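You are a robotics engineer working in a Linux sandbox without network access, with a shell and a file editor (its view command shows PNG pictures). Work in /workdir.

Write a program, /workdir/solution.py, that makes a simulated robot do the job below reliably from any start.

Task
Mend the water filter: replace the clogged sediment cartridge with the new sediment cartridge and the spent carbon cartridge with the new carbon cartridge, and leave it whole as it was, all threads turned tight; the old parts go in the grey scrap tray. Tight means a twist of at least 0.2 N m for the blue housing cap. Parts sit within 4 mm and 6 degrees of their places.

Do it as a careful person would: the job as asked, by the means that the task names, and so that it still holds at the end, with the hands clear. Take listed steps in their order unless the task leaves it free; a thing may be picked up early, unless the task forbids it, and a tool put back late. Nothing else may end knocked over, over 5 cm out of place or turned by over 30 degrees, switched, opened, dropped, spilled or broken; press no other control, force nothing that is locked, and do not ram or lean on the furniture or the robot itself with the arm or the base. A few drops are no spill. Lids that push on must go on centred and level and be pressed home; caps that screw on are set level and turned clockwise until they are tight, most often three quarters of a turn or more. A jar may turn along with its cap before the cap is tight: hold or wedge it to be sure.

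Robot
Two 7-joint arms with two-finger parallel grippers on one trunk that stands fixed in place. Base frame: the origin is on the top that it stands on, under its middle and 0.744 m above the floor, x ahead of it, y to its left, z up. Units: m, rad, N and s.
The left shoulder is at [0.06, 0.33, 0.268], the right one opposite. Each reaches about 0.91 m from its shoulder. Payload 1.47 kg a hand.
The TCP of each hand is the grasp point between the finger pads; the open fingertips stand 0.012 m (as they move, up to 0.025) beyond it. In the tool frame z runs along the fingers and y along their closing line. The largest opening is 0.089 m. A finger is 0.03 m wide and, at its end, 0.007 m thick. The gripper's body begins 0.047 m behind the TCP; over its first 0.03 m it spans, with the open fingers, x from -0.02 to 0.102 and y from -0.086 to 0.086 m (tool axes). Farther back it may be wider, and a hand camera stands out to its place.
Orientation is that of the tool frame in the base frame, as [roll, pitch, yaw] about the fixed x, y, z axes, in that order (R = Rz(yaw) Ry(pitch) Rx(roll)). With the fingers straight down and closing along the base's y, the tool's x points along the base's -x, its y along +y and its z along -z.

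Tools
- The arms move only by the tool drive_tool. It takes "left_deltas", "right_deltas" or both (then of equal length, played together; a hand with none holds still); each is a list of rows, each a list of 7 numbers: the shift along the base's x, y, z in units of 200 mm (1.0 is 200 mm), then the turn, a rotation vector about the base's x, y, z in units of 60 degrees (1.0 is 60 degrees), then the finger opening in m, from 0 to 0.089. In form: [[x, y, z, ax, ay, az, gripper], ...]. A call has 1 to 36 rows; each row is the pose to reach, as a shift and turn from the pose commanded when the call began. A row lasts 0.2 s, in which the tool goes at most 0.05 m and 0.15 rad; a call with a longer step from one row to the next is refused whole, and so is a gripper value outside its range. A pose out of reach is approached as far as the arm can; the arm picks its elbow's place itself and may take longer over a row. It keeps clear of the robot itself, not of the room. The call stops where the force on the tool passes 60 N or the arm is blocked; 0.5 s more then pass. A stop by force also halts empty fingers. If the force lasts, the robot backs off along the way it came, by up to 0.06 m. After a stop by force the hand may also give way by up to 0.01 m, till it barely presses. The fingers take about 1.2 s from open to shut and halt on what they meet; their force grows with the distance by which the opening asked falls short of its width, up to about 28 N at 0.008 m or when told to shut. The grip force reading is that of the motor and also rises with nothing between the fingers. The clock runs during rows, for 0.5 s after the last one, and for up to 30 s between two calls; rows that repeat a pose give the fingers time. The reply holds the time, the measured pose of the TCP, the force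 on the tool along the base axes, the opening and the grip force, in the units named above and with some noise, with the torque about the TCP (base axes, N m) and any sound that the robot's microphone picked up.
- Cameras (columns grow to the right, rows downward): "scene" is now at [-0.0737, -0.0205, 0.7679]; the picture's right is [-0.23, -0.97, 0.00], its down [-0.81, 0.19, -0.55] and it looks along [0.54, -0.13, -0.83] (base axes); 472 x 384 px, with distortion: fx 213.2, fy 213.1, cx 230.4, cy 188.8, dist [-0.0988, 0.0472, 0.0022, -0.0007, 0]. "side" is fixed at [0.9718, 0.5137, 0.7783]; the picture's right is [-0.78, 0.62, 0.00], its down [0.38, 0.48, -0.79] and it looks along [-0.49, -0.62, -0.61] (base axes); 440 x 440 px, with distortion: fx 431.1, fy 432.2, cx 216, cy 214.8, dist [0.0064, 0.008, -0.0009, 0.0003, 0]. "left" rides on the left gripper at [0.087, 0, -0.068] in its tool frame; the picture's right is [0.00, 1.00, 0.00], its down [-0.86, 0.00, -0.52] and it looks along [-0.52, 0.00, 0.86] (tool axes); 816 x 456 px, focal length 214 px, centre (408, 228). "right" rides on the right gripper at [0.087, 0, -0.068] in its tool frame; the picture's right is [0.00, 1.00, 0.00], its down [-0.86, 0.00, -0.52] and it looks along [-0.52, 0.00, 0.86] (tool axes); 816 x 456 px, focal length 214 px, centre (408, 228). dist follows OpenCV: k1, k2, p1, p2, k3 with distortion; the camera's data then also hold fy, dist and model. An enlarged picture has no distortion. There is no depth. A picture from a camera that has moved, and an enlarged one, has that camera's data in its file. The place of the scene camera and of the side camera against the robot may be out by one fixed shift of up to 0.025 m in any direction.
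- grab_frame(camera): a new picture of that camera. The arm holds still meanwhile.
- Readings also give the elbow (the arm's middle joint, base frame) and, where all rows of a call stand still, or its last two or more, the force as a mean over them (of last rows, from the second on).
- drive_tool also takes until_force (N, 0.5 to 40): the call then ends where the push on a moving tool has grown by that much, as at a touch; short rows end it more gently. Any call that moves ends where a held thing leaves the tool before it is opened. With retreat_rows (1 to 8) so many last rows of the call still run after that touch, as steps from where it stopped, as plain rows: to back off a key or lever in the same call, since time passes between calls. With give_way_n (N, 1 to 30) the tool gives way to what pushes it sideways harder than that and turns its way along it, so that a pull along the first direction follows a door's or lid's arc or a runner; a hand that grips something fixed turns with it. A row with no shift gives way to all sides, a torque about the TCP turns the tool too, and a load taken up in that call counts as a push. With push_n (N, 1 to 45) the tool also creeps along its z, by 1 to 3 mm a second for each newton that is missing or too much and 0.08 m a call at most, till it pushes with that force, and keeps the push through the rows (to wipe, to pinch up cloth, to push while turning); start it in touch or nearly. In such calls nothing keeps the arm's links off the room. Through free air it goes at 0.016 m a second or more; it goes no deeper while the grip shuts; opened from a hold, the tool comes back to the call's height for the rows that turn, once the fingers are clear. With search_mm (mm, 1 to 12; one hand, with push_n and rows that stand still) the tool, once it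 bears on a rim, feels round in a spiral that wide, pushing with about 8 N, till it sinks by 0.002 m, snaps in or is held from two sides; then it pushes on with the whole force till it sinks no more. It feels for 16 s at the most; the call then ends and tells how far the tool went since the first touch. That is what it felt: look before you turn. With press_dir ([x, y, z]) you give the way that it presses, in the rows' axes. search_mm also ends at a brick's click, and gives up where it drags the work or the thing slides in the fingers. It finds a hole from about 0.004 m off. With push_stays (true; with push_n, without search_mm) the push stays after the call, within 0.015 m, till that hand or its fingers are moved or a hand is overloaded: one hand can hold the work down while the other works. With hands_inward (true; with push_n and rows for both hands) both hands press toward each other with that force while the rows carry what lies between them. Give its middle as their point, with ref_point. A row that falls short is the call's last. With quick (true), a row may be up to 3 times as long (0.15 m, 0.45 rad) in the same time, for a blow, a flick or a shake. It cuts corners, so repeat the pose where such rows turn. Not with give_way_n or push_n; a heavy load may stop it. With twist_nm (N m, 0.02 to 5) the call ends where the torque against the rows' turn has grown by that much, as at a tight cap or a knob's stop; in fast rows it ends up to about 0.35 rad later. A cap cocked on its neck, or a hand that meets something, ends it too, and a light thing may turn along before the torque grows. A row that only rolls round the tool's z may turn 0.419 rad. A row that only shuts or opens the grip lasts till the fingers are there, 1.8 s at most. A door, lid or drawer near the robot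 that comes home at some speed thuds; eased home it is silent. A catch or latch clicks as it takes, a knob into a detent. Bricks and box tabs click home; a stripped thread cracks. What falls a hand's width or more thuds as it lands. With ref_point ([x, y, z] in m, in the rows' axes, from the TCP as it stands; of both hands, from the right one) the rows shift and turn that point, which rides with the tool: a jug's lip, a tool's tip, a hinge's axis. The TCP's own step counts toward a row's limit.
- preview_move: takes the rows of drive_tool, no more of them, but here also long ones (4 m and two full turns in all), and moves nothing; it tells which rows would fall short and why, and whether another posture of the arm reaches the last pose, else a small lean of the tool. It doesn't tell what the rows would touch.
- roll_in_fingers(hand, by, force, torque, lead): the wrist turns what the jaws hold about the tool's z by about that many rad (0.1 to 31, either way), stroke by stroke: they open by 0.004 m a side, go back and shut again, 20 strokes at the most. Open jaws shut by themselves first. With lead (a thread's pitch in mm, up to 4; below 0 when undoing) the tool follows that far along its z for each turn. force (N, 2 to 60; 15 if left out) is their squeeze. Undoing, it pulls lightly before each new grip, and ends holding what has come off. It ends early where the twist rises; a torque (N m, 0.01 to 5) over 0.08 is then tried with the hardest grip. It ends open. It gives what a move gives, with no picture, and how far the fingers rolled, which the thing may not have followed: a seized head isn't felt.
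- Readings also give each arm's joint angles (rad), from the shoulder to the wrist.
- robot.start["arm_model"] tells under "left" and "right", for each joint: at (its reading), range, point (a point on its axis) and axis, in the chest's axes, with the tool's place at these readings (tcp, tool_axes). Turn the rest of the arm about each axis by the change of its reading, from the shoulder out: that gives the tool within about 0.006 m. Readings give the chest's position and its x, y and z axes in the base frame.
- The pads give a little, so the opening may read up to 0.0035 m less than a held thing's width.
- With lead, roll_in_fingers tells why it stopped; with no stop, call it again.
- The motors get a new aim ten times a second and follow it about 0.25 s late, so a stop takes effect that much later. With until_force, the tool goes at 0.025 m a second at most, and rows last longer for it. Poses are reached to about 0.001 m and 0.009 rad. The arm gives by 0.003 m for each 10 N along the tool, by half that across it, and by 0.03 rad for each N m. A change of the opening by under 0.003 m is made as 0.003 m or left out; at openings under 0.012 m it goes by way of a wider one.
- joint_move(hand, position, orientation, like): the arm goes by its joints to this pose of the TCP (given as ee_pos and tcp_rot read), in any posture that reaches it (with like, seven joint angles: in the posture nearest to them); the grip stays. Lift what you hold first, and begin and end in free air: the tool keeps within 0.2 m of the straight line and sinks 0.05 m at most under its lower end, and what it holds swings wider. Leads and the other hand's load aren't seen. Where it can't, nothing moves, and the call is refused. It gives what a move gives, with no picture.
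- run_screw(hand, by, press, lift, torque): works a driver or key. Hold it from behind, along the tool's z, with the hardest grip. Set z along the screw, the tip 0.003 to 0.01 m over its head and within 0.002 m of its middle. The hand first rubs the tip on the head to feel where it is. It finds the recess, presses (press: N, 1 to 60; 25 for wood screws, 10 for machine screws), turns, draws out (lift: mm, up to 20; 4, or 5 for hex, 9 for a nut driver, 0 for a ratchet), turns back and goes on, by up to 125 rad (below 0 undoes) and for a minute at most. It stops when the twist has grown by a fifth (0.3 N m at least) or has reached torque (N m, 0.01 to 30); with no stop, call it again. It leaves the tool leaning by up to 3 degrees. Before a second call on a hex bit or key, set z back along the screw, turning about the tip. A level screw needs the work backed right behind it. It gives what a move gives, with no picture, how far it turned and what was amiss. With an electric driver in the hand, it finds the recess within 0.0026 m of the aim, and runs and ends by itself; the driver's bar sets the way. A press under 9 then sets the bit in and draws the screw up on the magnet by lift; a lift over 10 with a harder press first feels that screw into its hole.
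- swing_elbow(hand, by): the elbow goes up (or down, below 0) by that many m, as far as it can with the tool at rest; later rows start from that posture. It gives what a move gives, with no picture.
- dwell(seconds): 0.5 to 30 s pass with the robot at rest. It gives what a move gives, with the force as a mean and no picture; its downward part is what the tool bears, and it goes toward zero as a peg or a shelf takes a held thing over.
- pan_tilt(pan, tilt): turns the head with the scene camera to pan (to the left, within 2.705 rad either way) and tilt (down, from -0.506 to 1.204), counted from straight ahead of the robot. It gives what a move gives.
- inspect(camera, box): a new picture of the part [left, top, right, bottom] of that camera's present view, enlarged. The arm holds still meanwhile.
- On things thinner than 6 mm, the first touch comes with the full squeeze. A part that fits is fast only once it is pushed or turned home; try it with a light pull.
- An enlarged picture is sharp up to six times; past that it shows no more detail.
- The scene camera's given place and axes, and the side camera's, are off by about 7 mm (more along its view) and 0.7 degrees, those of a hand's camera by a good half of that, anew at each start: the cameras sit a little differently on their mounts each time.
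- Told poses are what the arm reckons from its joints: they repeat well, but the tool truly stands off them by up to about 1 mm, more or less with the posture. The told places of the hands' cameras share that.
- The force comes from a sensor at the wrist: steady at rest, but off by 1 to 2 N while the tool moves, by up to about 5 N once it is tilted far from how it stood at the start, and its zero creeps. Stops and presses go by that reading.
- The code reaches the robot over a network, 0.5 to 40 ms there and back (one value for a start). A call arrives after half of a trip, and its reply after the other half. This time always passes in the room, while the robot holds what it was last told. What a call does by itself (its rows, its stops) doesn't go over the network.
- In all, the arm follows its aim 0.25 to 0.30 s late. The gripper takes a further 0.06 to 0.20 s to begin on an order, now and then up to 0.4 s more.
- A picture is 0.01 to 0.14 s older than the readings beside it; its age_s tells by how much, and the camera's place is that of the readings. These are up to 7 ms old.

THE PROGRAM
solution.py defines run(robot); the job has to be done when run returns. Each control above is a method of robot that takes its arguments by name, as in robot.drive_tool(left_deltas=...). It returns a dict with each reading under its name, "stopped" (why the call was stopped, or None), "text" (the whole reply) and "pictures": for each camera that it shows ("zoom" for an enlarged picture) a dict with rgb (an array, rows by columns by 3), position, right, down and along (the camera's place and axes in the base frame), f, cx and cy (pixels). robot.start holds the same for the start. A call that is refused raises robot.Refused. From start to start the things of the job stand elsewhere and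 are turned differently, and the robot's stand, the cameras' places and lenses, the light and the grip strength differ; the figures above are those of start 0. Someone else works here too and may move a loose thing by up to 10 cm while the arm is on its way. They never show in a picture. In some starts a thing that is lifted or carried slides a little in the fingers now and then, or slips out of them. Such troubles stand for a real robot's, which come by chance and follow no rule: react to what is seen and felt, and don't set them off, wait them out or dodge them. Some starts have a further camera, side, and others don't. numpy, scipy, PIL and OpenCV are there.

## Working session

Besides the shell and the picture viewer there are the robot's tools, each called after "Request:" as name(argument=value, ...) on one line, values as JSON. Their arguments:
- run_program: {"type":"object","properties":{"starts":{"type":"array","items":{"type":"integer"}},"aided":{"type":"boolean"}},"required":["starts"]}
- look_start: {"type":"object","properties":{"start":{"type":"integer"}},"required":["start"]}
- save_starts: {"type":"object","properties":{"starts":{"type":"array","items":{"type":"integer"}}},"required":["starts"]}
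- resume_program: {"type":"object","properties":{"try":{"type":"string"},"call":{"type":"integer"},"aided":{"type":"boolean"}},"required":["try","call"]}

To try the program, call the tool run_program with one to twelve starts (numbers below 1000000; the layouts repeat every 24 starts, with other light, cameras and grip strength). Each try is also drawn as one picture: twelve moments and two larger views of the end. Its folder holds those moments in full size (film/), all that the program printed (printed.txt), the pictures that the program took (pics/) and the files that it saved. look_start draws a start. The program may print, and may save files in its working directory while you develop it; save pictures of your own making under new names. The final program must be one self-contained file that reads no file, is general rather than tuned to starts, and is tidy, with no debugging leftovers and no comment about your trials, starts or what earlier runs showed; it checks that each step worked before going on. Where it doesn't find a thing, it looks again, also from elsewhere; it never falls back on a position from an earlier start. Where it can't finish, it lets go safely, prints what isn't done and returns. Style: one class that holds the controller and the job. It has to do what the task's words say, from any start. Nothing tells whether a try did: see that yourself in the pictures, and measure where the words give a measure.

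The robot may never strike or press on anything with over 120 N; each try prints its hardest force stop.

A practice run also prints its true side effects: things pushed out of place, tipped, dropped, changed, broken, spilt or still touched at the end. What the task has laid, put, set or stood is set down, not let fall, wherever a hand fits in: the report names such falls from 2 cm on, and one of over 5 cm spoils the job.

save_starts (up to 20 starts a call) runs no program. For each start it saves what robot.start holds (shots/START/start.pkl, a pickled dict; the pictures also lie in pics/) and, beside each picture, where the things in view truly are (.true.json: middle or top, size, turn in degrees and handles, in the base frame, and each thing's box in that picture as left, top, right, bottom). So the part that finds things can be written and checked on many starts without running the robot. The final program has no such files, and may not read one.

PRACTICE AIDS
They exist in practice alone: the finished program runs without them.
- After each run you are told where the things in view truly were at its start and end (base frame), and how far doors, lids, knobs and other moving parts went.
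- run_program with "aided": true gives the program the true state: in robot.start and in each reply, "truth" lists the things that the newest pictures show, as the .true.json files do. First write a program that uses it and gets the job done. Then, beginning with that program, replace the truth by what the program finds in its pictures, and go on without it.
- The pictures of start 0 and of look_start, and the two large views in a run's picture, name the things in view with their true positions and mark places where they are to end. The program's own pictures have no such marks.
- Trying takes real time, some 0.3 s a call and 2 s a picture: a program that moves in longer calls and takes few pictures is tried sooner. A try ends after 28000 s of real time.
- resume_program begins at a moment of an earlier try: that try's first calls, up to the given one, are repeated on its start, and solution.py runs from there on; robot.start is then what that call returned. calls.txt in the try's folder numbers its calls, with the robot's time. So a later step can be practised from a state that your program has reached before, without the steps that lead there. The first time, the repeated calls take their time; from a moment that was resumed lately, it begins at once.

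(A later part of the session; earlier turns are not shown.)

```bash
cd /workdir && cat src/20_model.py src/30_vision.py
```

```text
    # ------------------------------------------------------------------ what stands on the table

    def on_filter(self, slot, height, aside=0.0):
        """A point over the given housing (0 sediment, 1 carbon, 2 resin), in the parts' proportions."""
        x, y, yaw = self.filter
        return [x, y, self.table] + turn(yaw * UP) @ [(slot - 1) * SPACING, aside, height] * self.scale

    def seat(self, part, slot):
        """Where the middle of a cap or a cartridge is when it is in its place."""
        return self.on_filter(slot, CAP_MIDDLE if part.kind == "cap" else SEAT_HEIGHT + LENGTH / 2)

    def set_filter(self, pose, rises=(0.0, 0.0, 0.0)):
        """Puts the filter at (x, y, yaw) with the parts in it; rises tell how high the caps stand."""
        self.filter = np.array(pose)
        for part in self.parts:
            if part.slot is not None:
                part.centre = self.seat(part, part.slot) + (part.kind == "cap") * rises[part.slot] * UP
                part.axis = UP

    def vacant_slots(self, part):
        """The housings that the part could have fallen onto or into."""
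        rivals = [other for other in (self.caps if part.kind == "cap" else self.parts) if other is not part]
        return [slot for slot in range(3) if all(other.slot != slot for other in rivals)]

    def in_tray(self, part):
        local = np.abs((part.centre - self.tray.centre) @ self.tray.frame)
        foot = part.centre[2] - self.underside(part, part.axis) - self.table
        return part.slot is None and np.all(local[:2] < self.tray.half[:2] - 0.015) and foot < 0.015

    def size(self, part):
        """Half the part's length, and its radius."""
        return np.array([CAP_HEIGHT / 2, CAP_RADIUS] if part.kind == "cap" else [LENGTH / 2, RADIUS]) * self.scale

    def profile(self, part):
        """Heights on the part's axis, and its radii there."""
        half, radius = self.size(part)
        if part.kind != "cap":
            return np.linspace(-half, half, 5), np.full(5, radius)
        return (np.array([-half, -half / 3, half - KNOB_HEIGHT * self.scale, half]),
                np.array([radius] * 3 + [KNOB_RADIUS * self.scale]))

    def underside(self, part, axis):
        """How far the part's lowest point is below its middle."""
        heights, radii = self.profile(part)
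        return np.max(radii * np.hypot(axis[..., :1], axis[..., 1:2]) - heights * axis[..., 2:], axis=-1)

    def solids(self, without=None):
        """Everything known on the table but the given part."""
        s, frame, level = self.scale, turn(self.filter[2] * UP), np.eye(3)
        mast = self.robot.start["pictures"]["scene"]["position"] * np.array([0.3, 0.3, 0.0])
        bodies = [solid(mast, level, (0, 0, 0.8), 0.06),
                  solid(self.on_filter(1.06, 0.015, 0.012), frame, (0.136 * s, 0.058 * s, 0.016 * s)),
                  solid(self.on_filter(2.4, 0.06, 0.07), frame, (0, 0.025 * s, 0.06 * s), 0.012),
                  solid(self.on_filter(*INLET), frame, (0, 0, 0.015 * s), 0.009)]
        for slot in range(3):
            bodies.append(solid(self.on_filter(slot, RIM_HEIGHT / 2), frame, (0, 0, RIM_HEIGHT * s / 2),
                                HOUSING_RADIUS * s, 0.003))
        for shoulder in SHOULDER.values():
            foot = shoulder * [1, 1, 0]
            bodies += [solid(foot, level, (0.08, 0.08, 0.004)), solid(foot, level, (0, 0, 0.02), 0.063),
                       solid(foot, level, (0, 0, 0.3), 0.052)]
        for part in self.parts:
            if part is not without and part.centre is not None:
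                (half, radius), frame = self.size(part), frame_about(part.axis)
                knob = KNOB_HEIGHT * s / 2 if part.kind == "cap" else 0.0
                bodies.append(solid(part.centre - knob * part.axis, frame, (0, 0, half - knob), radius))
                if knob:
                    bodies.append(solid(part.centre, frame, (0, 0, half), KNOB_RADIUS * s))
        return bodies + [self.tray] if self.tray else bodies

    def clearance(self, points, without=None):
        """The points' distances from the things on the table, up to 0.1 m."""
        flat = points.reshape(-1, 3)
        low, high = flat.min(axis=0), flat.max(axis=0)
        cells = np.clip(((flat[:, :2] - MAP_CORNER) / MAP_CELL + 0.5).astype(int), 0, np.array(MAP_SHAPE) - 1)
        nearest = np.minimum(np.maximum(self.leaflet[tuple(cells.T)], flat[:, 2] - self.table - LEAFLET_HEIGHT), 0.1)
        for body in self.solids(without):
            extent = np.abs(body.frame) @ (body.half + [body.radius, body.radius, 0]) + 0.1
            if np.all(low < body.centre + extent) and np.all(high > body.centre - extent):
                near = np.flatnonzero(flat[:, 2] < body.centre[2] + extent[2])
                for i in (1, 0):
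                    near = near[np.abs(flat[near, i] - body.centre[i]) < extent[i]]
                nearest[near] = np.minimum(nearest[near], distance_to(body, flat[near]))
        return nearest.reshape(points.shape[:-1])

    def part_points(self, part, centre, axis):
        rings = [height * UP + radius * heading(np.arange(10) * np.pi / 5) for height, radius in zip(*self.profile(part))]
        return centre + np.concatenate(rings) @ frame_about(axis).T

    @staticmethod
    def wrists(hand, positions, tools):
        """About where the forearm ends at each tool pose."""
        along = tools[:, :, 2]
        back = positions - WRIST_BACK * along
        outward = unit((back - SHOULDER[hand]) * [1, 1, 0])
        return back - WRIST_ASIDE * unit(outward - np.sum(outward * along, axis=1, keepdims=True) * along)

    def gaps(self, hand, positions, tools, width, hold=None, without=None):
        """At each tool pose, the room left for the fingers, for the hand and forearm, and for the load."""
        wrist = self.wrists(hand, positions, tools)
        span = wrist - SHOULDER[hand]
        stretch = np.clip(np.linalg.norm(span, axis=1, keepdims=True), 0.1, UPPER_ARM + FOREARM)
        back = (stretch ** 2 + FOREARM ** 2 - UPPER_ARM ** 2) / (2 * stretch)
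        span = unit(span)
        to_elbow = np.sqrt(np.abs(FOREARM ** 2 - back ** 2)) * unit(UP - span[:, 2:] * span) - back * span
        forearm = wrist[:, None] + np.linspace(0, 0.6, 4)[:, None] * to_elbow[:, None]

        def room(points):
            points = positions[:, None] + points @ tools.transpose(0, 2, 1)
            return np.minimum(self.clearance(points, without), points[..., 2] - self.table).min(axis=1)

        without = hold.part if hold else without
        fingers, body = map(room, hand_points(width))
        rooms = [fingers, np.minimum(body, self.clearance(forearm, without).min(axis=1) - 0.05)]
        return rooms + [room(self.part_points(hold.part, hold.centre, hold.axis))] if hold else rooms

    def strain(self, hand, positions, tools):
        """How awkward each tool pose is for the arm: 0 if easy, infinite if out of reach."""
        span = self.wrists(hand, positions, tools) - SHOULDER[hand]
        stretch = np.linalg.norm(span, axis=1)
        polar = np.array([to_polar(hand, pose) for pose in zip(positions, tools)])
        lean, roll = np.hypot(polar[:, 3], polar[:, 4]), np.abs(polar[:, 5])
        cost = ((np.maximum(np.abs(stretch - 0.405) - 0.185, 0) / 0.04) ** 2 + (np.maximum(roll - 2.0, 0) / 0.6) ** 2
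                + 0.02 * roll ** 2 + 0.5 * lean ** 2 + (0.3 + 2 * np.maximum(-polar[:, 4], 0)) * polar[:, 3] ** 2)
        return np.where((stretch < UPPER_ARM + FOREARM - 0.003) & (roll < 2.9) & (lean < 1.3), cost, np.inf)

    def crowding(self, hand, positions, tools, width, without):
        """How near the hand comes to things at each tool pose: 0 if clear, infinite if it touches."""
        fingers, body = self.gaps(hand, positions, tools, width, without=without)
        cost = 2 * np.maximum(1 - fingers / 0.008, 0) ** 2 + 4 * np.maximum(1 - body / 0.035, 0) ** 2
        return np.where((fingers > 0.0005) & (body > 0.004), cost, np.inf)

    def free_spots(self, part, hands, toward, count=8):
        """Roomy places on the bare table that the hands reach, the nearer to a point the better."""
        corners = [self.tray.centre + self.tray.frame @ (self.tray.half * [x, y, 0]) for x in (-1, 1) for y in (-1, 1)]
        known = corners + [self.on_filter(-0.5, 0), self.on_filter(2.5, 0), *SHOULDER.values()]
        known += [other.centre for other in self.parts if other.centre is not None]
        within = np.zeros(MAP_SHAPE, np.uint8)
        cells = ((np.array(known)[:, :2] - MAP_CORNER) / MAP_CELL)[:, ::-1].astype(np.int32)
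        cv2.fillConvexPoly(within, cv2.convexHull(cells), 1)
        inset = cell_distances(within)
        points, plain, inset = (a[::3, ::3][inset[::3, ::3] > 0.01] for a in (self.map_points(0), self.plain, inset))
        room = self.clearance(points + 0.025 * UP, part)
        cost = (np.linalg.norm((points - toward)[:, :2], axis=1) + 5 * np.maximum(0.09 - room, 0)
                + 10 * np.maximum(0.045 - plain, 0) + 3 * np.maximum(0.07 - inset, 0))
        for hand in hands:
            away = np.linalg.norm((points - SHOULDER[hand])[:, :2], axis=1)
            cost += 6 * np.maximum(np.abs(away - 0.46) - 0.15, 0)
        cost[room < self.size(part)[1] + 0.015] = np.inf
        spots = []
        while len(spots) < count and np.isfinite(cost.min()):
            best = np.argmin(cost)
            spots.append((points[best], 3 * cost[best]))
            cost[np.linalg.norm(points - points[best], axis=1) < 0.06] = np.inf
        return spots

    # ------------------------------------------------------------------ pictures

    def snapshot(self):
        return self.view_of(self.hand, self.robot.grab_frame(camera=self.hand)["pictures"][self.hand])

    def view_of(self, hand, picture):
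        """A hand camera's picture with its geometry and the maps that shapes are matched on."""
        tcp, tool = self.measured(hand)
        view = SimpleNamespace(
            hand=hand, tool=tool, eye=np.array(picture["position"], float), f=float(picture["f"]),
            axes=np.column_stack([picture[k] for k in ("right", "down", "along")]),
            middle=np.array([picture["cx"], picture["cy"]], np.float32),
            rgb=cv2.GaussianBlur(np.asarray(picture["rgb"], np.float32), (0, 0), 0.7))
        view.free = np.ones(view.rgb.shape[:2], np.uint8)
        for box in hand_boxes(self.reading[hand + "_width"])[:9]:
            grown = [(low - 0.004, high + 0.004) for low, high in box]
            view = self.hiding(view, tcp + np.array(list(itertools.product(*grown))) @ tool.T)
        view.colours = self.colour_maps(view)
        view.grain = {}
        return view

    def hiding(self, view, points):
        """The same view without the pixels that the points enclose."""
        hull = cv2.convexHull(np.clip(self.project(view, points)[0], -9999, 9999).astype(np.int32))
        return SimpleNamespace(**{**vars(view), "free": cv2.fillConvexPoly(view.free.copy(), hull, 0)})

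    def colour_maps(self, view):
        """For each colour cue, how well each pixel fits it, from 0 to 1."""
        red, green, blue = cv2.split(view.rgb)
        light = (red + green + blue) / 3
        bright = np.percentile(light[::4, ::4], 85)
        level = light / bright
        spread = (view.rgb.max(axis=2) - view.rgb.min(axis=2)) / (light + 20)
        size = int(view.f / 10) | 1
        around = cv2.dilate(cv2.blur(light, (3, 3)), np.ones((size, size), np.uint8))

        def ramp(value, zero, one):
            return np.clip((value - zero) / (one - zero), 0, 1)

        bluish = ramp((blue - np.maximum(red, green)) / (blue + 15), 0.15, 0.4)
        maps = {"blue": bluish,
                "inside": ramp(blue / (cv2.dilate(blue * bluish, np.ones((4 * size, 4 * size), np.uint8)) + 5), 0.6, 0.4),
                "olive": ramp((green - blue) / (green + 15), 0.12, 0.27) * ramp(np.abs(green - 1.1 * red) / (green + 15), 0.3, 0.18),
                "green": ramp((green - np.maximum(red, blue)) / (green + 15), 0.08, 0.22),
                "black": ramp(level, 0.45, 0.25),
                "white": ramp(level, 0.25, 0.5) * ramp(spread, 0.6, 0.35),
                "brown": ramp((red - green) / (red + 15), 0.15, 0.3) * ramp(level, 0.9, 0.65),
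                "grey": ramp(level, 0.85, 0.6) * ramp(spread, 0.5, 0.25),
                "hollow": ramp(light / (around + 5), 0.8, 0.5)}
        return np.stack([maps[cue] for cue in CUES[2:]])

    def grain_map(self, view, blur):
        """The direction of the edges near each pixel, as a doubled angle scaled by their clarity."""
        if blur not in view.grain:
            image = np.log(cv2.GaussianBlur(view.rgb, (0, 0), 0.5 * blur) + 20)
            image += 1.5 * (image - image.mean(axis=2, keepdims=True))
            gx, gy = (cv2.Sobel(image, cv2.CV_32F, *order) * (1 + 0.5 * blur) / 8 for order in ((1, 0), (0, 1)))
            xx, yy, xy = (cv2.GaussianBlur(a.sum(axis=2), (0, 0), blur) for a in (gx * gx, gy * gy, gx * gy))
            view.grain[blur] = np.stack([yy - xx, -2 * xy]) / (xx + yy + 0.003)
        return view.grain[blur]

    def camera(self, view):
        """A view's eye point and axes, corrected for how its camera sits on the hand."""
        mount = self.mount[view.hand]
        return view.eye + view.tool @ mount[:3], turn(view.tool @ mount[3:]) @ view.axes

    def project(self, view, points):
        """The points' pixels, and which of them lie in the picture and clear of the hand."""
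        eye, axes = (a.astype(points.dtype) for a in self.camera(view))
        local = ((points - eye).reshape(-1, 3) @ axes).reshape(points.shape)
        pixels = local[..., :2] * (view.f / np.maximum(local[..., 2:], 0.003)) + view.middle
        rows, columns = self.cells(view, pixels)
        inside = (np.abs(pixels[..., 0] - columns) < 1) & (np.abs(pixels[..., 1] - rows) < 1)
        return pixels, inside & (local[..., 2] > 0.02) & (view.free[rows, columns] > 0)

    @staticmethod
    def cells(view, pixels):
        height, width = view.free.shape
        return (np.clip(pixels[..., 1] + 0.5, 0, height - 1).astype(np.int32),
                np.clip(pixels[..., 0] + 0.5, 0, width - 1).astype(np.int32))

    # ------------------------------------------------------------------ matching shapes

    def outline(self, view, kind, centres, axes):
        """A shape's sample points at many poses: their pixels, outward normals and visibility."""
        height, radius, place, far, face, cue = self.shapes[kind]
        height, radius = height * self.scale, radius * self.scale
        to_eye = self.camera(view)[0].astype(centres.dtype) - centres
        above = np.sum(to_eye * axes, axis=1, keepdims=True)
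        aside = to_eye - above * axes
        away = np.linalg.norm(aside, axis=1, keepdims=True) + 1e-6
        front = aside / away
        limb = np.arccos(np.minimum(radius / away, 1))
        angle = far * np.pi + place * (limb + far * (np.pi - 2 * limb))
        cos, sin = np.cos(angle)[..., None], np.sin(angle)[..., None]
        front, across, axes = front[:, None], np.cross(axes, front)[:, None], axes[:, None]
        outward = cos * front + sin * across
        tangent = np.where((cue == 1)[:, None], axes, cos * across - sin * front)
        points = centres[:, None] + height[:, None] * axes + radius[:, None] * outward
        pixels, seen = self.project(view, points)
        seen &= np.where(face == 0, away > radius, face * (above - height) > 0.2 * away)
        eye, frame = (a.astype(centres.dtype) for a in self.camera(view))
        normal = np.cross(points - eye, tangent)
        normal *= np.sign(np.sum(normal * outward, axis=2, keepdims=True))
        return pixels, unit((normal.reshape(-1, 3) @ frame[:, :2]).reshape(pixels.shape)), seen

    def match(self, views, kind, centres, axes, slack):
        """How well a shape fits the views at each pose (about 0 to 1), to within slack metres."""
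        cue = self.shapes[kind][5].astype(int)
        edge, cues = cue < 2, np.unique(cue)
        member = (cue[:, None] == cues).astype(np.float32)
        weights = np.full((len(centres), len(cues)), 4.0)
        totals = np.where(cues == CUES.index("inside"), 1.0, 0.2) * weights
        centres, axes = centres.astype(np.float32), np.broadcast_to(axes, centres.shape).astype(np.float32)
        for view in views:
            shown = np.flatnonzero(self.project(view, centres)[1] | (len(centres) < 3000))
            if not len(shown):
                continue
            distance = np.maximum(np.linalg.norm(centres - view.eye, axis=1), 0.1)
            blur = 0.5 * slack * view.f / np.percentile(distance[shown], 25)
            grain = self.grain_map(view, float(1.5 ** max(0, round(np.log(blur) / np.log(1.5)))))
            for some in np.array_split(shown, 1 + len(shown) // 2000):
                pixels, normals, seen = self.outline(view, kind, centres[some], axes[some])
                rows, columns = self.cells(view, pixels)
                if kind != "cap":
                    seen &= view.colours[0, rows, columns] < 0.9
                nx, ny = normals[:, edge, 0], normals[:, edge, 1]
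                cos, sin = grain[:, rows[:, edge], columns[:, edge]]
                fits = np.empty(seen.shape, np.float32)
                fits[:, edge] = cos * (ny * ny - nx * nx) - sin * 2 * nx * ny
                fits[:, ~edge] = view.colours[cue[~edge] - 2, rows[:, ~edge], columns[:, ~edge]]
                totals[some] += (fits * seen) @ member / distance[some, None] ** 2
                weights[some] += seen @ member / distance[some, None] ** 2
        floor, power = np.array([CUE_WEIGHTS.get(CUES[i], (0.0, 1.0)) for i in cues]).T
        return np.prod((floor + (1 - floor) * np.maximum(totals / weights, 0)) ** power, axis=1)

    def blue_area(self, view, parts):
        """The pixels that the caps among the parts cover; no edge shows within them."""
        area = np.zeros(view.free.shape, np.uint8)
        radius = self.shapes["cap"][1]
        for kind, centre, axis in parts:
            if kind == "cap":
                sunk = centre - axis * KNOB_HEIGHT * self.scale
                pixels = self.outline(view, kind, np.array([centre, sunk]), np.array([axis, axis]))[0]
                for corners in (pixels[0, radius > 0.03], pixels[:, radius < 0.03].reshape(-1, 2)):
                    cv2.fillConvexPoly(area, cv2.convexHull(np.clip(corners + 0.5, -9999, 9999).astype(np.int32)), 1)
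        return area

    def edges(self, view, part, span, covered):
        """The strongest edge within span metres of each outline point: pixels, normals, weights."""
        kind, centre, axis = part
        pixels, normals, seen = (a[0] for a in self.outline(view, kind, centre[None], axis[None]))
        seen &= (self.shapes[kind][5] < 2) & (covered[self.cells(view, pixels + 2 * normals)] == 0)
        reach = max(2.0, span * view.f / np.linalg.norm(centre - view.eye))
        steps = np.arange(-np.ceil(reach) - 1, np.ceil(reach) + 1.1, 0.5)
        lines = pixels[:, None] + steps[:, None] * normals[:, None]
        sideways = (normals[:, ::-1] * [1, -1])[:, None]
        profile = np.mean([cv2.remap(view.rgb, (lines + k * sideways).astype(np.float32), None, cv2.INTER_LINEAR,
                                     borderMode=cv2.BORDER_REPLICATE) for k in (-1, 0, 1)], axis=0)
        slope = profile[:, 2:] - profile[:, :-2]
        strength = np.linalg.norm(slope, axis=2)
        if kind == "cap":
            blue = (profile[..., 2] - profile[..., :2].max(axis=2)) / (profile[..., 2] + 15)
            strength *= blue[:, :-2] - blue[:, 2:] > 0.025
        steps = steps[1:-1]
        best = np.argmax((strength * np.exp(-(steps / reach) ** 2))[:, 1:-1], axis=1) + 1
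        before, peak, after = (strength[np.arange(len(best)), best + k] for k in (-1, 0, 1))
        offset = steps[best] + np.clip(0.25 * (after - before) / np.maximum(2 * peak - before - after, 0.01), -1, 1)
        return pixels + offset[:, None] * normals, normals, seen * (peak + 0.01) / (peak + 8)

    def fit(self, views, model, guess, sigma, spans):
        """Least squares fit of outlines to edges. model(values) lists (kind, centre, axis).

        Returns the values and the mean weight of the outline points that lie on an edge.
        """
        def misses(offsets):
            parts = model(guess + offsets * sigma)
            return np.concatenate([
                np.sum((self.outline(view, kind, centre[None], axis[None])[0][0] - pixels) * normals, axis=1)
                for (view, (kind, centre, axis)), (pixels, normals, _) in zip(itertools.product(views, parts), found)])

        offsets = np.zeros(len(guess))
        for span in spans:
            parts, found = model(guess + offsets * sigma), []
            for view in views:
                covered = self.blue_area(view, parts)
                found += [self.edges(view, part, span, covered) for part in parts]
            weights = np.concatenate([f[2] for f in found])
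            soft = max(0.7, 300 * span)

            def residuals(offsets):
                miss = misses(offsets)
                return np.concatenate([weights * miss / (1 + (miss / soft) ** 2) ** 0.4, 0.5 * offsets])

            offsets = least_squares(residuals, offsets, method="lm", max_nfev=5 * (len(guess) + 1)).x
        return guess + offsets * sigma, weights @ (np.abs(misses(offsets)) < 1.0) / (np.count_nonzero(weights) + 5)
```

```bash
cd /workdir && cat src/40_find.py src/50_look.py
```

```text
    # ------------------------------------------------------------------ finding things in pictures

    def map_points(self, height):
        cells = lattice(*map(np.arange, MAP_SHAPE))
        return np.dstack([MAP_CORNER + cells * MAP_CELL, np.full(MAP_SHAPE, self.table + height)])

    def from_above(self, views, feature, height):
        """A map of a feature of the pictures at a height over the table: the views' median, or NaN."""
        points, layers = self.map_points(height).astype(np.float32), []
        for view in views:
            pixels, seen = self.project(view, points)
            seen &= np.linalg.norm((points - view.eye)[..., :2], axis=2) < 0.65
            layers.append(np.where(seen, cv2.remap(feature(view.rgb), pixels, None, cv2.INTER_LINEAR), np.nan))
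        with warnings.catch_warnings():
            warnings.simplefilter("ignore", RuntimeWarning)
            return np.nanmedian(layers, axis=0).astype(np.float32)

    def find_row(self, views, caps, xs, ys, yaws):
        """The filter's pose, out of those given, at which these caps fit best; and their score."""
        step = xs[1] - xs[0]
        centres = lattice(xs, ys, [self.table + CAP_MIDDLE * self.scale]).reshape(-1, 3)
        score = self.match(views, "cap", centres, UP, 0.012).reshape(len(xs), len(ys)).astype(np.float32)
        best = (None, -1.0)
        for yaw in yaws:
            shifts = [(1 - cap.slot) * heading(yaw) * SPACING * self.scale / step for cap in caps]
            each = [cv2.warpAffine(score, np.float32([[1, 0, y], [0, 1, x]]), score.shape[::-1]) for x, y, _ in shifts]
            joint = (np.mean(each, axis=0) + np.min(each, axis=0)) / 2
            if joint.max() > best[1]:
                best = np.append(centres[np.argmax(joint), :2], yaw), joint.max()
        return best

    def calibrate(self, views):
        """Finds the filter, and from its caps the scale, the table's height and the cameras' mounts."""
        pose, score = self.find_row(views, self.caps, np.arange(0.1, 0.95, 0.008), np.arange(-0.6, 0.6, 0.008),
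                                    np.arange(0, np.pi, 0.05))

        def model(values):
            self.filter, self.table, self.scale = values[:3], values[3], float(values[4])
            self.mount = {"left": values[7:13], "right": values[13:]}
            return [("cap", self.on_filter(slot, CAP_MIDDLE + rise), UP) for slot, rise in enumerate([*values[5:7], 0])]

        sigma = np.array([0.02, 0.02, 0.1, 0.01, 0.05, 0.003, 0.003] + ([0.004] * 3 + [0.008] * 3) * 2)
        guess = np.concatenate([pose, [self.table, self.scale], np.zeros(14)])
        values, quality = self.fit(views, model, guess, sigma, (0.016, 0.012, 0.008, 0.004, 0.003))
        model(values if quality > 0.45 else guess)
        return score > 0.05 and quality > 0.45

    def orient_filter(self, views):
        """Tells the sediment end, with its blue inlet and brown cartridge, from the yellow resin end."""
        evidence = []
        for _ in range(2):
            self.set_filter(self.filter + [0, 0, np.pi])
            inlet, yellow = [0.0], [0.0]
            for view in views:
                wall = self.on_filter(0, 0.055)
                wall += RADIUS * unit((view.eye - wall) * [1, 1, 0])
                pixels, seen = self.project(view, np.array([self.on_filter(*INLET), wall]))
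                rows, columns = self.cells(view, pixels)
                seen &= self.blue_area(view, [("cap", cap.centre, UP) for cap in self.caps])[rows, columns] == 0
                _, green, blue = view.rgb[rows[1], columns[1]]
                inlet += [view.colours[0, rows[0], columns[0]]] * int(seen[0])
                yellow += [(2 * green - blue) / 100] * int(seen[1])
            evidence.append(np.mean(inlet) - np.median(yellow))
        if evidence[0] > evidence[1]:
            self.set_filter(self.filter + [0, 0, np.pi])
        return evidence

    def find_tray(self, views, near=None):
        """The tray is a dark rectangle with the bright table all around it."""
        light = self.from_above(views, lambda rgb: rgb.max(axis=2) / np.float32(np.percentile(rgb, 90)), 0.03)
        bright = np.nan_to_num(np.clip(light, 0.3, 0.75), nan=0.5)
        offsets = lattice(*[np.arange(-48, 49) * MAP_CELL] * 2)
        best, points = (0.15, None, None), self.map_points(TRAY_HALF_SIZES[2])
        for yaw in np.arange(0, np.pi, 0.08):
            beyond = np.max(np.abs(offsets @ turn(yaw * UP)[:2, :2]) - TRAY_HALF_SIZES[:2], axis=2)
            ring, rim = (beyond > 0.008) & (beyond < 0.03), (beyond < -0.008) & (beyond > -0.06)
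            contrast = cv2.filter2D(bright, -1, ring / ring.sum() - rim / rim.sum())
            if near is not None:
                contrast *= np.linalg.norm(points - near, axis=2) < 0.15
            if contrast.max() > best[0]:
                best = contrast.max(), points.reshape(-1, 3)[np.argmax(contrast)], yaw
        return None if best[1] is None else solid(best[1], turn(best[2] * UP), TRAY_HALF_SIZES, wall=0.012)

    def find_leaflet(self, views):
        """Each map cell's distance from the leaflet: the one large area of fine print on pale ground."""
        def print_share(rgb):
            paper = cv2.morphologyEx(rgb, cv2.MORPH_CLOSE, np.ones((7, 7), np.uint8))
            light, ground = rgb.mean(axis=2), paper.mean(axis=2)
            pale = (np.ptp(paper, axis=2) < 0.45 * ground) & (ground > 0.35 * np.percentile(light, 85))
            return cv2.GaussianBlur((pale & (light < 0.85 * ground)).astype(np.float32), (0, 0), 6)

        points = self.map_points(0.02)
        allowed = (self.clearance(points) > 0.035) & (points[..., 0] > 0.1) & (np.abs(points[..., 1]) < 0.45)
        for shoulder in SHOULDER.values():
            allowed &= np.linalg.norm((points - shoulder)[..., :2], axis=2) > 0.14
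        printed = (np.nan_to_num(self.from_above(views, print_share, 0.01)) > 0.04) & allowed
        dense = cv2.GaussianBlur(printed.astype(np.float32), (0, 0), 7) > 0.5
        count, labels, stats, _ = cv2.connectedComponentsWithStats(dense.astype(np.uint8))
        areas = stats[1:, cv2.CC_STAT_AREA] * MAP_CELL ** 2
        if count < 2 or areas.max() < 0.012:
            return None
        core = np.isin(labels, 1 + np.flatnonzero(areas > max(0.01, 0.3 * areas.max()))).astype(np.uint8)
        hull = cv2.convexHull(cv2.findNonZero(printed * cv2.dilate(core, np.ones((7, 7), np.uint8))))
        area = cv2.fillConvexPoly(np.zeros(MAP_SHAPE, np.uint8), hull, 1)
        return cell_distances(area == 0) - cell_distances(area == 1)

    def find_plain(self, views):
        """Each map cell's distance from the nearest edge on the table, such as that of the board."""
        def contrast(rgb):
            return cv2.morphologyEx(np.log(cv2.blur(rgb, (3, 3)) + 20), cv2.MORPH_GRADIENT, np.ones((5, 5))).max(axis=2)

        edges = np.nan_to_num(self.from_above(views, contrast, 0.005), nan=1.0)
        return cell_distances(cv2.blur(edges, (3, 3)) < 0.25)

    def search(self, views, part, near=None, radius=0.15):
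        """Likely poses of a loose part, near a point or anywhere: (score, centre, axis), best first."""
        if near is None:
            places = lattice(np.arange(-0.02, 0.95, 0.012), np.arange(-0.62, 0.62, 0.012), [0.0])
        else:
            places = near * [1, 1, 0] + lattice(*[np.arange(-radius, radius + 0.001, 0.01)] * 2, [0.0])
        places = places.reshape(-1, 3)
        ways = np.vstack([UP, heading(np.arange(10) * np.pi / 10)])
        ways = np.vstack([ways, -ways]) if part.kind == "cap" else ways
        leaning = [unit(UP + slope * heading(np.arange(16) * np.pi / 8)) for slope in (0.35, 0.9, 2.2)]
        ways = np.vstack([ways, *leaning])
        axes = np.repeat(ways, len(places), axis=0)
        centres = np.tile(places, (len(ways), 1))
        centres[:, 2] = self.table + 0.005 + self.underside(part, axes)
        rests = (axes[:, 2] % 1 == 0) | (np.abs(self.clearance(centres + 0.04 * axes, part) - 0.02) < 0.025)
        centres, axes = centres[rests], axes[rests]

        def score_at(centres, axes, slack):
            room = np.clip(self.clearance(centres, part) / 0.01 + 1, 0.3, 1)
            return room * self.match(views, part.kind, centres, axes, slack)

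        score, seeds = score_at(centres, axes, 0.014), []
        for _ in range(16 if near is None else 8):
            seeds.append(np.argmax(score))
            alike = np.linalg.norm(centres - centres[seeds[-1]], axis=1) < (0.04 if near is None else 0.02)
            score[alike & (np.abs(axes[:, 2] - axes[seeds[-1], 2]) < 0.3)] = -1
        seats = [self.seat(part, slot) for slot in self.vacant_slots(part)]
        floors = np.repeat([self.table] * len(seeds) + [seat[2] - self.size(part)[0] for seat in seats], 150)
        centres, axes = np.array([*centres[seeds], *seats]), np.array([*axes[seeds]] + [UP] * len(seats))
        for spread in (0.015, 0.012, 0.009, 0.006, 0.004, 0.003, 0.002, 0.001):
            noise = self.random.normal(0, spread, (2, len(centres), 150, 3))
            noise[:, :, 0] = 0
            centres = (centres[:, None] + noise[0]).reshape(-1, 3)
            axes = unit(axes[:, None] + 17 * noise[1]).reshape(-1, 3)
            lowest = floors + self.underside(part, axes)
            centres[:, 2] = np.clip(centres[:, 2], lowest - 0.002, lowest + 0.036)
            score = score_at(centres, axes, min(0.003 + spread, 0.014)).reshape(-1, 150)
            best = score.argmax(axis=1) + np.arange(len(score)) * 150
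            centres, axes = centres[best], axes[best]
        return sorted(zip(score.max(axis=1), centres, axes), key=lambda found: -found[0])

    def polish(self, views, part):
        """Fits a loose part's pose to close views, and returns how well it then matches the last one."""
        frame = frame_about(part.axis)

        def model(values):
            return [(part.kind, values[:3], unit(frame @ np.append(values[3:], 1)))]

        sigma = np.array([0.004, 0.004, 0.004, 0.06, 0.06])
        values, _ = self.fit(views, model, np.append(part.centre, [0, 0]), sigma, (0.005, 0.003, 0.002))
        if model(values)[0][2][2] ** 2 > np.cos(0.16 if part.kind == "cap" else 0.1) ** 2:
            frame, sigma[3:] = frame_about(UP * np.sign(part.axis[2])), 1e-5
            values, _ = self.fit(views, model, np.append(values[:3], [0, 0]), sigma, (0.003, 0.002))
        _, part.centre, part.axis = model(values)[0]
        if part.kind != "cap" and part.axis[2] < 0:
            part.axis = -part.axis
        return self.match(views[-1:], part.kind, part.centre[None], part.axis, 0.004)[0]

    def refit_filter(self, views):
        """Updates the filter's pose from the caps that are on it. Tells whether they were seen."""
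        caps = [cap for cap in self.caps if cap.slot is not None]
        near = np.arange(-0.24, 0.24, 0.008)
        x, y, yaw = before = self.filter
        found, _ = self.find_row(views, caps, x + near, y + near, yaw + np.arange(-0.7, 0.71, 0.05))

        def model(values):
            self.filter = values[:3]
            return [("cap", self.on_filter(cap.slot, CAP_MIDDLE + values[3 + cap.slot]), UP) for cap in caps]

        sigma, fits = np.array([0.01, 0.01, 0.1, 0.002, 0.002, 0.001]), []
        for guess, spans in ((before, (0.006, 0.003, 0.002)), (found, (0.012, 0.006, 0.003, 0.002))):
            fits.append(self.fit(views, model, np.append(guess, np.zeros(3)), sigma, spans))
        values, quality = max(fits, key=lambda result: result[1])
        self.filter = before
        if quality > 0.4:
            self.set_filter(values[:3], values[3:])
        return quality > 0.4

    # ------------------------------------------------------------------ going to look

    def scan(self, swing=0.0):
        """Pictures of the whole table from both hands; swing turns the cameras to other viewpoints."""
        views = []
        for hand, poses in ((self.hand, SURVEY[::-1]), (OTHER[self.hand], SURVEY)):
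            self.use(hand)
            self.opening[hand] = WIDEST
            for polar in poses:
                self.sweep((*polar[:5], swing))
                views.append(self.snapshot())
        return views

    def survey(self):
        """Finds the filter, the tray, the leaflet and the new cartridges."""
        views = [self.view_of(hand, self.robot.start["pictures"][hand]) for hand in SHOULDER]
        self.hand = max(SHOULDER, key=lambda hand: self.measured(hand)[0][1] * SHOULDER[hand][1])
        self.use(OTHER[self.hand])
        for swing in (0.0, 1.2, -1.2):
            views = views[-2:] + self.scan(swing)
            if self.calibrate(views):
                self.orient_filter(views)
                self.tray = self.find_tray(views)
            if self.tray:
                break
        else:
            raise RuntimeError("the filter and the tray were not found")
        self.leaflet, self.plain = self.find_leaflet(views), self.find_plain(views)
        for part in self.new[::-1]:
            _, part.centre, part.axis = self.search(views, part)[0]

    def look(self, target, offsets):
        """Pictures of a point from above, with the camera about so far to its sides."""
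        away = {hand: np.linalg.norm((target - shoulder)[:2]) for hand, shoulder in SHOULDER.items()}
        if not self.held:
            self.use(self.hand if away[self.hand] < max(0.66, min(away.values()) + 0.06) else OTHER[self.hand])
            self.opening[self.hand] = WIDEST
        views = []
        for offset in sorted(offsets, key=lambda offset: -offset @ (self.measured()[0] - target)):
            for pose in self.viewpoints(target, (target + offset) * [1, 1, 0] + (0.27 + 0.5 * target[2]) * UP):
                if self.way_through([pose], [self.held]):
                    self.travel(pose)
                    views.append(self.without_load(self.snapshot()))
                    break
        if len(views) < 2:
            raise RuntimeError("the hand's camera cannot get a view")
        return views

    def viewpoints(self, target, eye):
        """Tool poses that are clear, have the camera near the eye point and show the target, best first."""
        x, y, _ = eye - SHOULDER[self.hand]
        choices = lattice([0, -0.4, 0.4], [0, 0.04, 0.08, 0.13, 0.2, -0.06, -0.12], [0, 0.05, 0.12], [0, -0.4],
                          np.linspace(-2.2, 2.2, 9)).reshape(-1, 5)
        polar = np.zeros((len(choices), 6))
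        polar[:, 0], polar[:, 4:] = np.arctan2(y, x) + choices[:, 0], choices[:, 3:]
        polar[:, 1], polar[:, 2] = np.hypot(x, y) - choices[:, 1], eye[2] + choices[:, 2]
        eyes, tools = from_polar(self.hand, polar)
        positions = eyes - tools @ HAND_CAMERA
        sight = np.einsum("ni,nij->nj", unit(target - eyes), tools)
        cost = (np.linalg.norm(eyes - eye, axis=1) / 0.06 + sight[:, 1] ** 2 + 30 * np.maximum(0.1 - positions[:, 0], 0)
                + 20 * np.maximum(np.abs(sight[:, 0] + (0.1 if self.held else 0.3)) - 0.2, 0)
                + 50 * np.maximum(0.2 - np.linalg.norm((positions - SHOULDER[self.hand])[:, :2], axis=1), 0))
        positions, tools, eyes, cost = (a[np.argsort(cost)[:300]] for a in (positions, tools, eyes, cost))
        ray = target + np.linspace(0.25, 0.9, 8)[:, None, None] * (eyes - target)
        gaps = np.min(self.gaps(self.hand, positions, tools, WIDEST, self.held), axis=0)
        cost += (self.strain(self.hand, positions, tools) + 2 * (self.clearance(ray).min(axis=0) < 0.005)
                 + (np.maximum(0.045 - gaps, 0) / 0.01) ** 2)
        return [(positions[i], tools[i]) for i in np.argsort(cost)[[0, 1, 3, 6, 10, 16, 24, 36, 50]]]

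    def without_load(self, view):
        if not self.held:
            return view
        position, tool = self.measured()
        return self.hiding(view, position + self.part_points(self.held.part, self.held.centre, self.held.axis) @ tool.T)

    def look_at_filter(self, slot):
        """Measures the filter's place anew from two sides. Returns the pictures."""
        for _ in range(3):
            across = 0.07 * heading(self.filter[2] + np.pi / 2)
            target = self.on_filter(0.5 + slot / 2, CAP_MIDDLE)
            views = self.look(target, [across, -across])
            if self.refit_filter(views) and np.linalg.norm(self.on_filter(0.5 + slot / 2, CAP_MIDDLE) - target) < 0.03:
                return views
        raise RuntimeError("the filter was not found again")

    def look_at_tray(self):
        along = 0.07 * self.tray.frame[:, 1]
        tray = self.find_tray(self.look(self.tray.centre + 0.08 * UP, [along, -along]), self.tray.centre)
        tray = tray or self.find_tray(self.scan())
        if tray is None:
            raise RuntimeError("the tray was not found again")
        self.tray = tray

    def look_at_part(self, part):
        """Measures a loose part's pose, following it if it was moved. Returns the pictures, or None."""
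        for _ in range(3):
            if abs(part.axis[2]) > 0.9:
                side = 0.08 * unit(np.cross(UP, part.centre - SHOULDER[self.hand]))
                offsets = [side, -side]
            else:
                along = 0.17 * unit(part.axis * [1, 1, 0])
                side = 0.5 * np.cross(UP, along)
                offsets = [along, -along, max(side, -side, key=lambda side: self.clearance(part.centre + side, part))]
            views = self.look(part.centre, offsets)
            score, centre, axis = self.search(views, part, part.centre)[0]
            if score > RECOGNISED:
                same = np.linalg.norm(centre - part.centre) < 0.04 and abs(axis @ part.axis) > 0.8
                part.centre, part.axis = centre, axis
                if same:
                    self.polish(views, part)
                    return views
        return None

    def locate(self, part):
        """Finds a loose part where it last was, or else anywhere on the table. Returns close pictures."""
        part.slot = None
        views = self.look_at_part(part)
        for swing in (0.0, 1.2):
            if views:
                break
            guesses = self.search(self.scan(swing), part)
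            while guesses and not views and guesses[0][0] > 0.6 * RECOGNISED:
                _, part.centre, part.axis = first = guesses[0]
                guesses = [guess for guess in guesses[:6] if np.linalg.norm(guess[1] - first[1]) > 0.1]
                views = self.look_at_part(part)
        if not views:
            raise RuntimeError(f"the {part.name} is nowhere to be seen")
        for slot in self.vacant_slots(part):
            if np.linalg.norm((part.centre - self.seat(part, slot)) / [0.007, 0.007, 0.018]) < 1 and part.axis[2] > 0.98:
                part.slot = slot
        return views
```

```bash
cd /workdir && cat src/60_handle.py
```

```text
    # ------------------------------------------------------------------ choosing how to carry a part

    def hold_of(self, part, lean, bite, end=1):
        """The part's pose in the tool, gripped bite metres deep at one end with the tool leaning."""
        half, radius = self.size(part)
        width = 2 * (KNOB_RADIUS * self.scale if part.kind == "cap" and bite < KNOB_HEIGHT else radius)
        outward = -np.array([np.sin(lean), 0.0, np.cos(lean)])
        inset = bite - 0.009 * np.cos(lean) - 0.015 * abs(np.sin(lean))
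        centre = (fingertip(width) - 0.009) * UP - (half - inset) * outward
        return SimpleNamespace(part=part, width=width, centre=centre, axis=end * outward)

    def holds(self, part):
        """The ways to hold the part as it rests: (cost, hold, its axis in the room)."""
        if part.kind == "cap" and part.axis[2] > 0.9:
            choices = [(0.0, 0.0, KNOB_BITE * self.scale, 1)]
        elif part.kind == "cap":
            leans, bite, end = ((0.3, 0.55, 0.8), 0.035, -1) if part.axis[2] < -0.8 else ((0.6, 1.0, 1.25, 1.45), 0.054, 1)
            choices = [(0.0, side * lean, bite, end) for lean in leans for side in (-1, 1)]
        elif part.axis[2] > 0.99:
            bite = (SEAT_HEIGHT + LENGTH - RIM_HEIGHT) * self.scale - 0.004
            choices = [(2 * abs(lean), lean, bite, 1) for lean in (0.0, -0.2, 0.2, -0.4, 0.4, -0.55, 0.55)]
        else:
            choices = [(30 * (0.06 - bite), lean, bite, 1) for bite in (0.058, 0.036, 0.026)
                       for lean in (0.0, -0.5, 0.5, -0.8, 0.8, -1.05, 1.05, -1.25, 1.25)]
        axes = [part.axis, -part.axis] if part.kind != "cap" and abs(part.axis[2]) < 0.6 else [part.axis]
        return [(cost, self.hold_of(part, *style), axis) for cost, *style in choices for axis in axes]

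    @staticmethod
    def tool_poses(hold, centre, axis, count=24):
        """The tool poses all round an axis that put the held part at a place."""
        in_tool = np.column_stack([unit(np.cross([0, 1, 0], hold.axis)), [0, 1, 0], hold.axis])
        tools = frame_about(axis) @ turn(np.arange(count)[:, None] * UP * 2 * np.pi / count) @ in_tool.T
        return centre - tools @ hold.centre, tools

    def rated_poses(self, hand, hold, centre, axis, rise):
        """The usable tool poses for gripping or leaving a part at a place: (cost, pose, opening)."""
        positions, tools = self.tool_poses(hold, centre, axis, 24 if abs(axis[2]) > 0.9 else 48)
        strain = np.maximum(*(self.strain(hand, positions + up * UP, tools) for up in (0, rise)))
        positions, tools, strain = (a[np.isfinite(strain)] for a in (positions, tools, strain))
        if not len(strain):
            return []
        strain += self.crowding(hand, positions, tools, hold.width, hold.part) / 2
        rated = []
        for play, penalty in ((0.024, 0.0), (0.012, 0.7)):
            opening = min(hold.width + play, WIDEST)
            cost = strain + penalty + self.crowding(hand, positions, tools, opening, hold.part) / 2
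            rated += [(c, pose, opening) for c, pose in zip(cost, zip(positions, tools)) if np.isfinite(c)]
        return sorted(rated, key=lambda option: option[0])

    def rise_for(self, part, slot):
        """How far a part has to be lifted to come clear of its housing, or of the table and the tray."""
        if slot is None:
            return 0.05
        return 0.02 + self.scale * (0.04 if part.kind == "cap" else RIM_HEIGHT - SEAT_HEIGHT)

    def placings(self, hand, hold, goals):
        """The best ways to leave the held part at one of the goals: (cost, pose, opening, goal)."""
        options = []
        for goal in sorted(goals, key=lambda goal: goal.cost):
            if len(options) > 3 and goal.cost > min(option[0] for option in options):
                break
            rated = self.rated_poses(hand, hold, goal.centre, goal.axis, self.rise_for(hold.part, goal.slot))
            options += [(cost + goal.cost, pose, opening, goal) for cost, pose, opening in rated[:9:4]]
        return sorted(options, key=lambda option: option[0])

    def way_through(self, poses, holds):
        """Whether the working hand can go from where it is through the poses, with these loads."""
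        corners = []
        for start, goal, hold in zip([self.measured(), *poses], poses, holds):
            near = np.linalg.norm((goal[0] - start[0])[:2]) < 0.03 and np.allclose(goal[1], start[1], atol=0.05)
            leg = [to_polar(self.hand, pose) for pose in (start, goal)] if near else self.route(self.hand, start, goal, hold)
            if leg is None:
                return False
            corners += leg
        return self.in_reach(self.hand, corners)

    def plan(self, part, goals):
        """Chooses the hand and the grasp for taking a part to one of the goals, or returns None."""
        options = []
        for hand, (cost, hold, axis) in itertools.product(SHOULDER, self.holds(part)):
            grasps = self.rated_poses(hand, hold, part.centre, axis, self.rise_for(part, part.slot))[:9:4]
            places = self.placings(hand, hold, goals)[:3:2] if grasps else []
            options += [(cost + grasp[0] + place[0] + 0.5 * (hand != self.hand), hand, hold, grasp, place)
                        for grasp in grasps for place in places]
        options.sort(key=lambda option: option[0])
        for _, hand, hold, (_, grasp, opening), (_, place, _, goal) in options[:6] + options[6:60:4]:
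            self.use(hand)
            lifted = grasp[0] + self.rise_for(part, part.slot) * UP, grasp[1]
            risen = place[0] + self.rise_for(part, goal.slot) * UP, place[1]
            if self.way_through([self.stand_off(grasp), grasp, lifted, risen, place], [None] * 3 + [hold] * 2):
                return SimpleNamespace(hold=hold, grasp=grasp, opening=opening)
        return None

    # ------------------------------------------------------------------ carrying a part

    @staticmethod
    def stand_off(pose, distance=0.065):
        """The pose from which the open fingers slide down over a part."""
        position, tool = pose
        return position + distance * unit(UP - tool[2, 1] * tool[:, 1]), tool

    def nearest_pose(self, hold, centre, axis, tool):
        """Of the tool poses that put a held part at a place, the one turned most like the given axes."""
        if hold.part.kind != "cap" and axis @ tool @ hold.axis < 0:
            axis = -axis
        positions, tools = self.tool_poses(hold, centre, axis, 360)
        best = np.argmax(np.sum(tools * tool, axis=(1, 2)))
        return positions[best], tools[best]

    def close_on(self, hold, pose):
        """Goes from the stand-off down to the grasp and shuts the fingers on the part."""
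        self.move(*self.stand_off(pose, np.linalg.norm(pose[0] - self.measured()[0])))
        if self.move(*pose, step=0.005, until_force=5) and np.linalg.norm(self.measured()[0] - pose[0]) > 0.008:
            raise RuntimeError(f"the fingers met something on the way to the {hold.part.name}")
        self.shut(hold)

    def shut(self, hold):
        self.grip(0.0)
        if abs(self.sensed("width") - hold.width) > 0.006:
            raise RuntimeError(f"the fingers missed the {hold.part.name}")

    def pick(self, plan, views):
        """Takes the part, after a last look at it from just above."""
        hold, part = plan.hold, plan.hold.part
        self.opening[self.hand] = WIDEST
        self.travel(self.stand_off(plan.grasp))
        views = views + [self.snapshot()]
        before = part.centre
        if part.slot is None:
            seen = self.polish(views, part) > 0.6 * RECOGNISED
        else:
            seen = self.refit_filter(views)
        if not seen or np.linalg.norm(part.centre - before) > 0.012:
            raise RuntimeError(f"the {part.name} is not where it was")
        self.opening[self.hand] = plan.opening
        self.close_on(hold, self.nearest_pose(hold, part.centre, part.axis, plan.grasp[1]))
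        self.lift(hold)

    def lift(self, hold):
        """Lifts the gripped part clear, away from anything that it leans on."""
        part, self.held = hold.part, hold
        rise = self.rise_for(part, part.slot) * (UP - 0.6 * part.axis[2] * part.axis * [1, 1, 0])
        position, tool = self.measured()
        slot, part.slot = part.slot, None
        if self.move(position + 0.015 * unit(rise), step=0.005, until_force=7):
            part.slot, self.held = slot, None
            self.move(position)
            raise RuntimeError(f"the {part.name} is stuck")
        self.move(position + rise, tool, step=0.015)

    def carry_to(self, goals_for):
        """Carries the load to above the best of its goals. Returns the tool pose there and the opening."""
        hold = self.held
        for _ in range(4):
            for _, pose, opening, goal in self.placings(self.hand, hold, goals_for(hold.part))[:8]:
                risen = pose[0] + self.rise_for(hold.part, goal.slot) * UP, pose[1]
                if self.way_through([risen, pose], [hold] * 2):
                    break
            else:
                break
            self.travel(risen)
            if goal.slot is None or self.goal_stands(goal):
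                return pose, opening
        raise RuntimeError(f"the {hold.part.name} cannot be taken to its place")

    def goal_stands(self, goal):
        """Whether the housing under the load is still where the goal took it to be."""
        before, part, pose = self.filter, self.held.part, self.measured()
        if self.refit_filter([self.without_load(self.snapshot())]):
            if np.linalg.norm(self.seat(part, goal.slot) - goal.centre) < 0.004:
                self.set_filter(before)
                return True
        self.look_at_filter(goal.slot)
        if np.linalg.norm(self.seat(part, goal.slot) - goal.centre) > 0.002:
            return False
        self.travel(pose)
        return True

    def lower(self, pose, depth=0.012):
        """Lowers the load until it bears, at most depth below the pose. Returns its height over the pose."""
        position, tool = pose
        self.move(np.append(position[:2], self.measured()[0][2]), tool, step=0.01)
        for height, step in ((0.012, 0.005), (-depth, 0.0012)):
            if self.measured()[0][2] > position[2] + height and self.move(
                    position + height * UP, tool, step=step, until_force=3.5):
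                break
        return self.measured()[0][2] - position[2]

    def let_go(self, opening):
        """Opens the fingers and draws them clear of the part."""
        position, tool = self.measured()
        if self.held:
            self.held.part.centre, self.held.part.axis = position + tool @ self.held.centre, tool @ self.held.axis
        self.held = None
        self.grip(opening)
        self.move(*self.stand_off((position, tool)), step=0.015)

    def set_down(self, goals_for):
        """Stands the load on the table or in the tray, and sees where it has stayed."""
        part = self.held.part
        pose, opening = self.carry_to(goals_for)
        if not -0.018 < self.lower(pose, 0.02) < 0.026:
            raise RuntimeError(f"the {part.name} did not come to rest where it should")
        self.let_go(opening)
        stayed = self.in_sight(part)
        self.unwind()
        if not stayed:
            self.locate(part)

    def in_sight(self, part):
        """Whether the hand's camera shows the part where it is taken to be."""
        around = part.centre + lattice(*[(-0.004, 0, 0.004)] * 3).reshape(-1, 3)
        return self.score_of(self.match([self.snapshot()], part.kind, around, part.axis, 0.006).max()) > 0.7 * RECOGNISED

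    def score_of(self, score):
        return score

    def set_in(self, slot, rise=0.0):
        """Lowers the load into or onto a housing, to rise above its seat. Returns the opening to leave it with."""
        pose, opening = self.carry_to(lambda part: self.slot_goals(part, slot))
        pose = pose[0] + rise * UP, pose[1]
        height = self.lower(pose)
        if height > SAG:
            self.pause(push_n=4, search_mm=6, press_dir=[0, 0, -1])
            height = self.lower((np.append(self.measured()[0][:2], pose[0][2]), pose[1]))
        if not -0.007 < height < SAG:
            raise RuntimeError(f"the {self.held.part.name} does not go home")
        return opening
```

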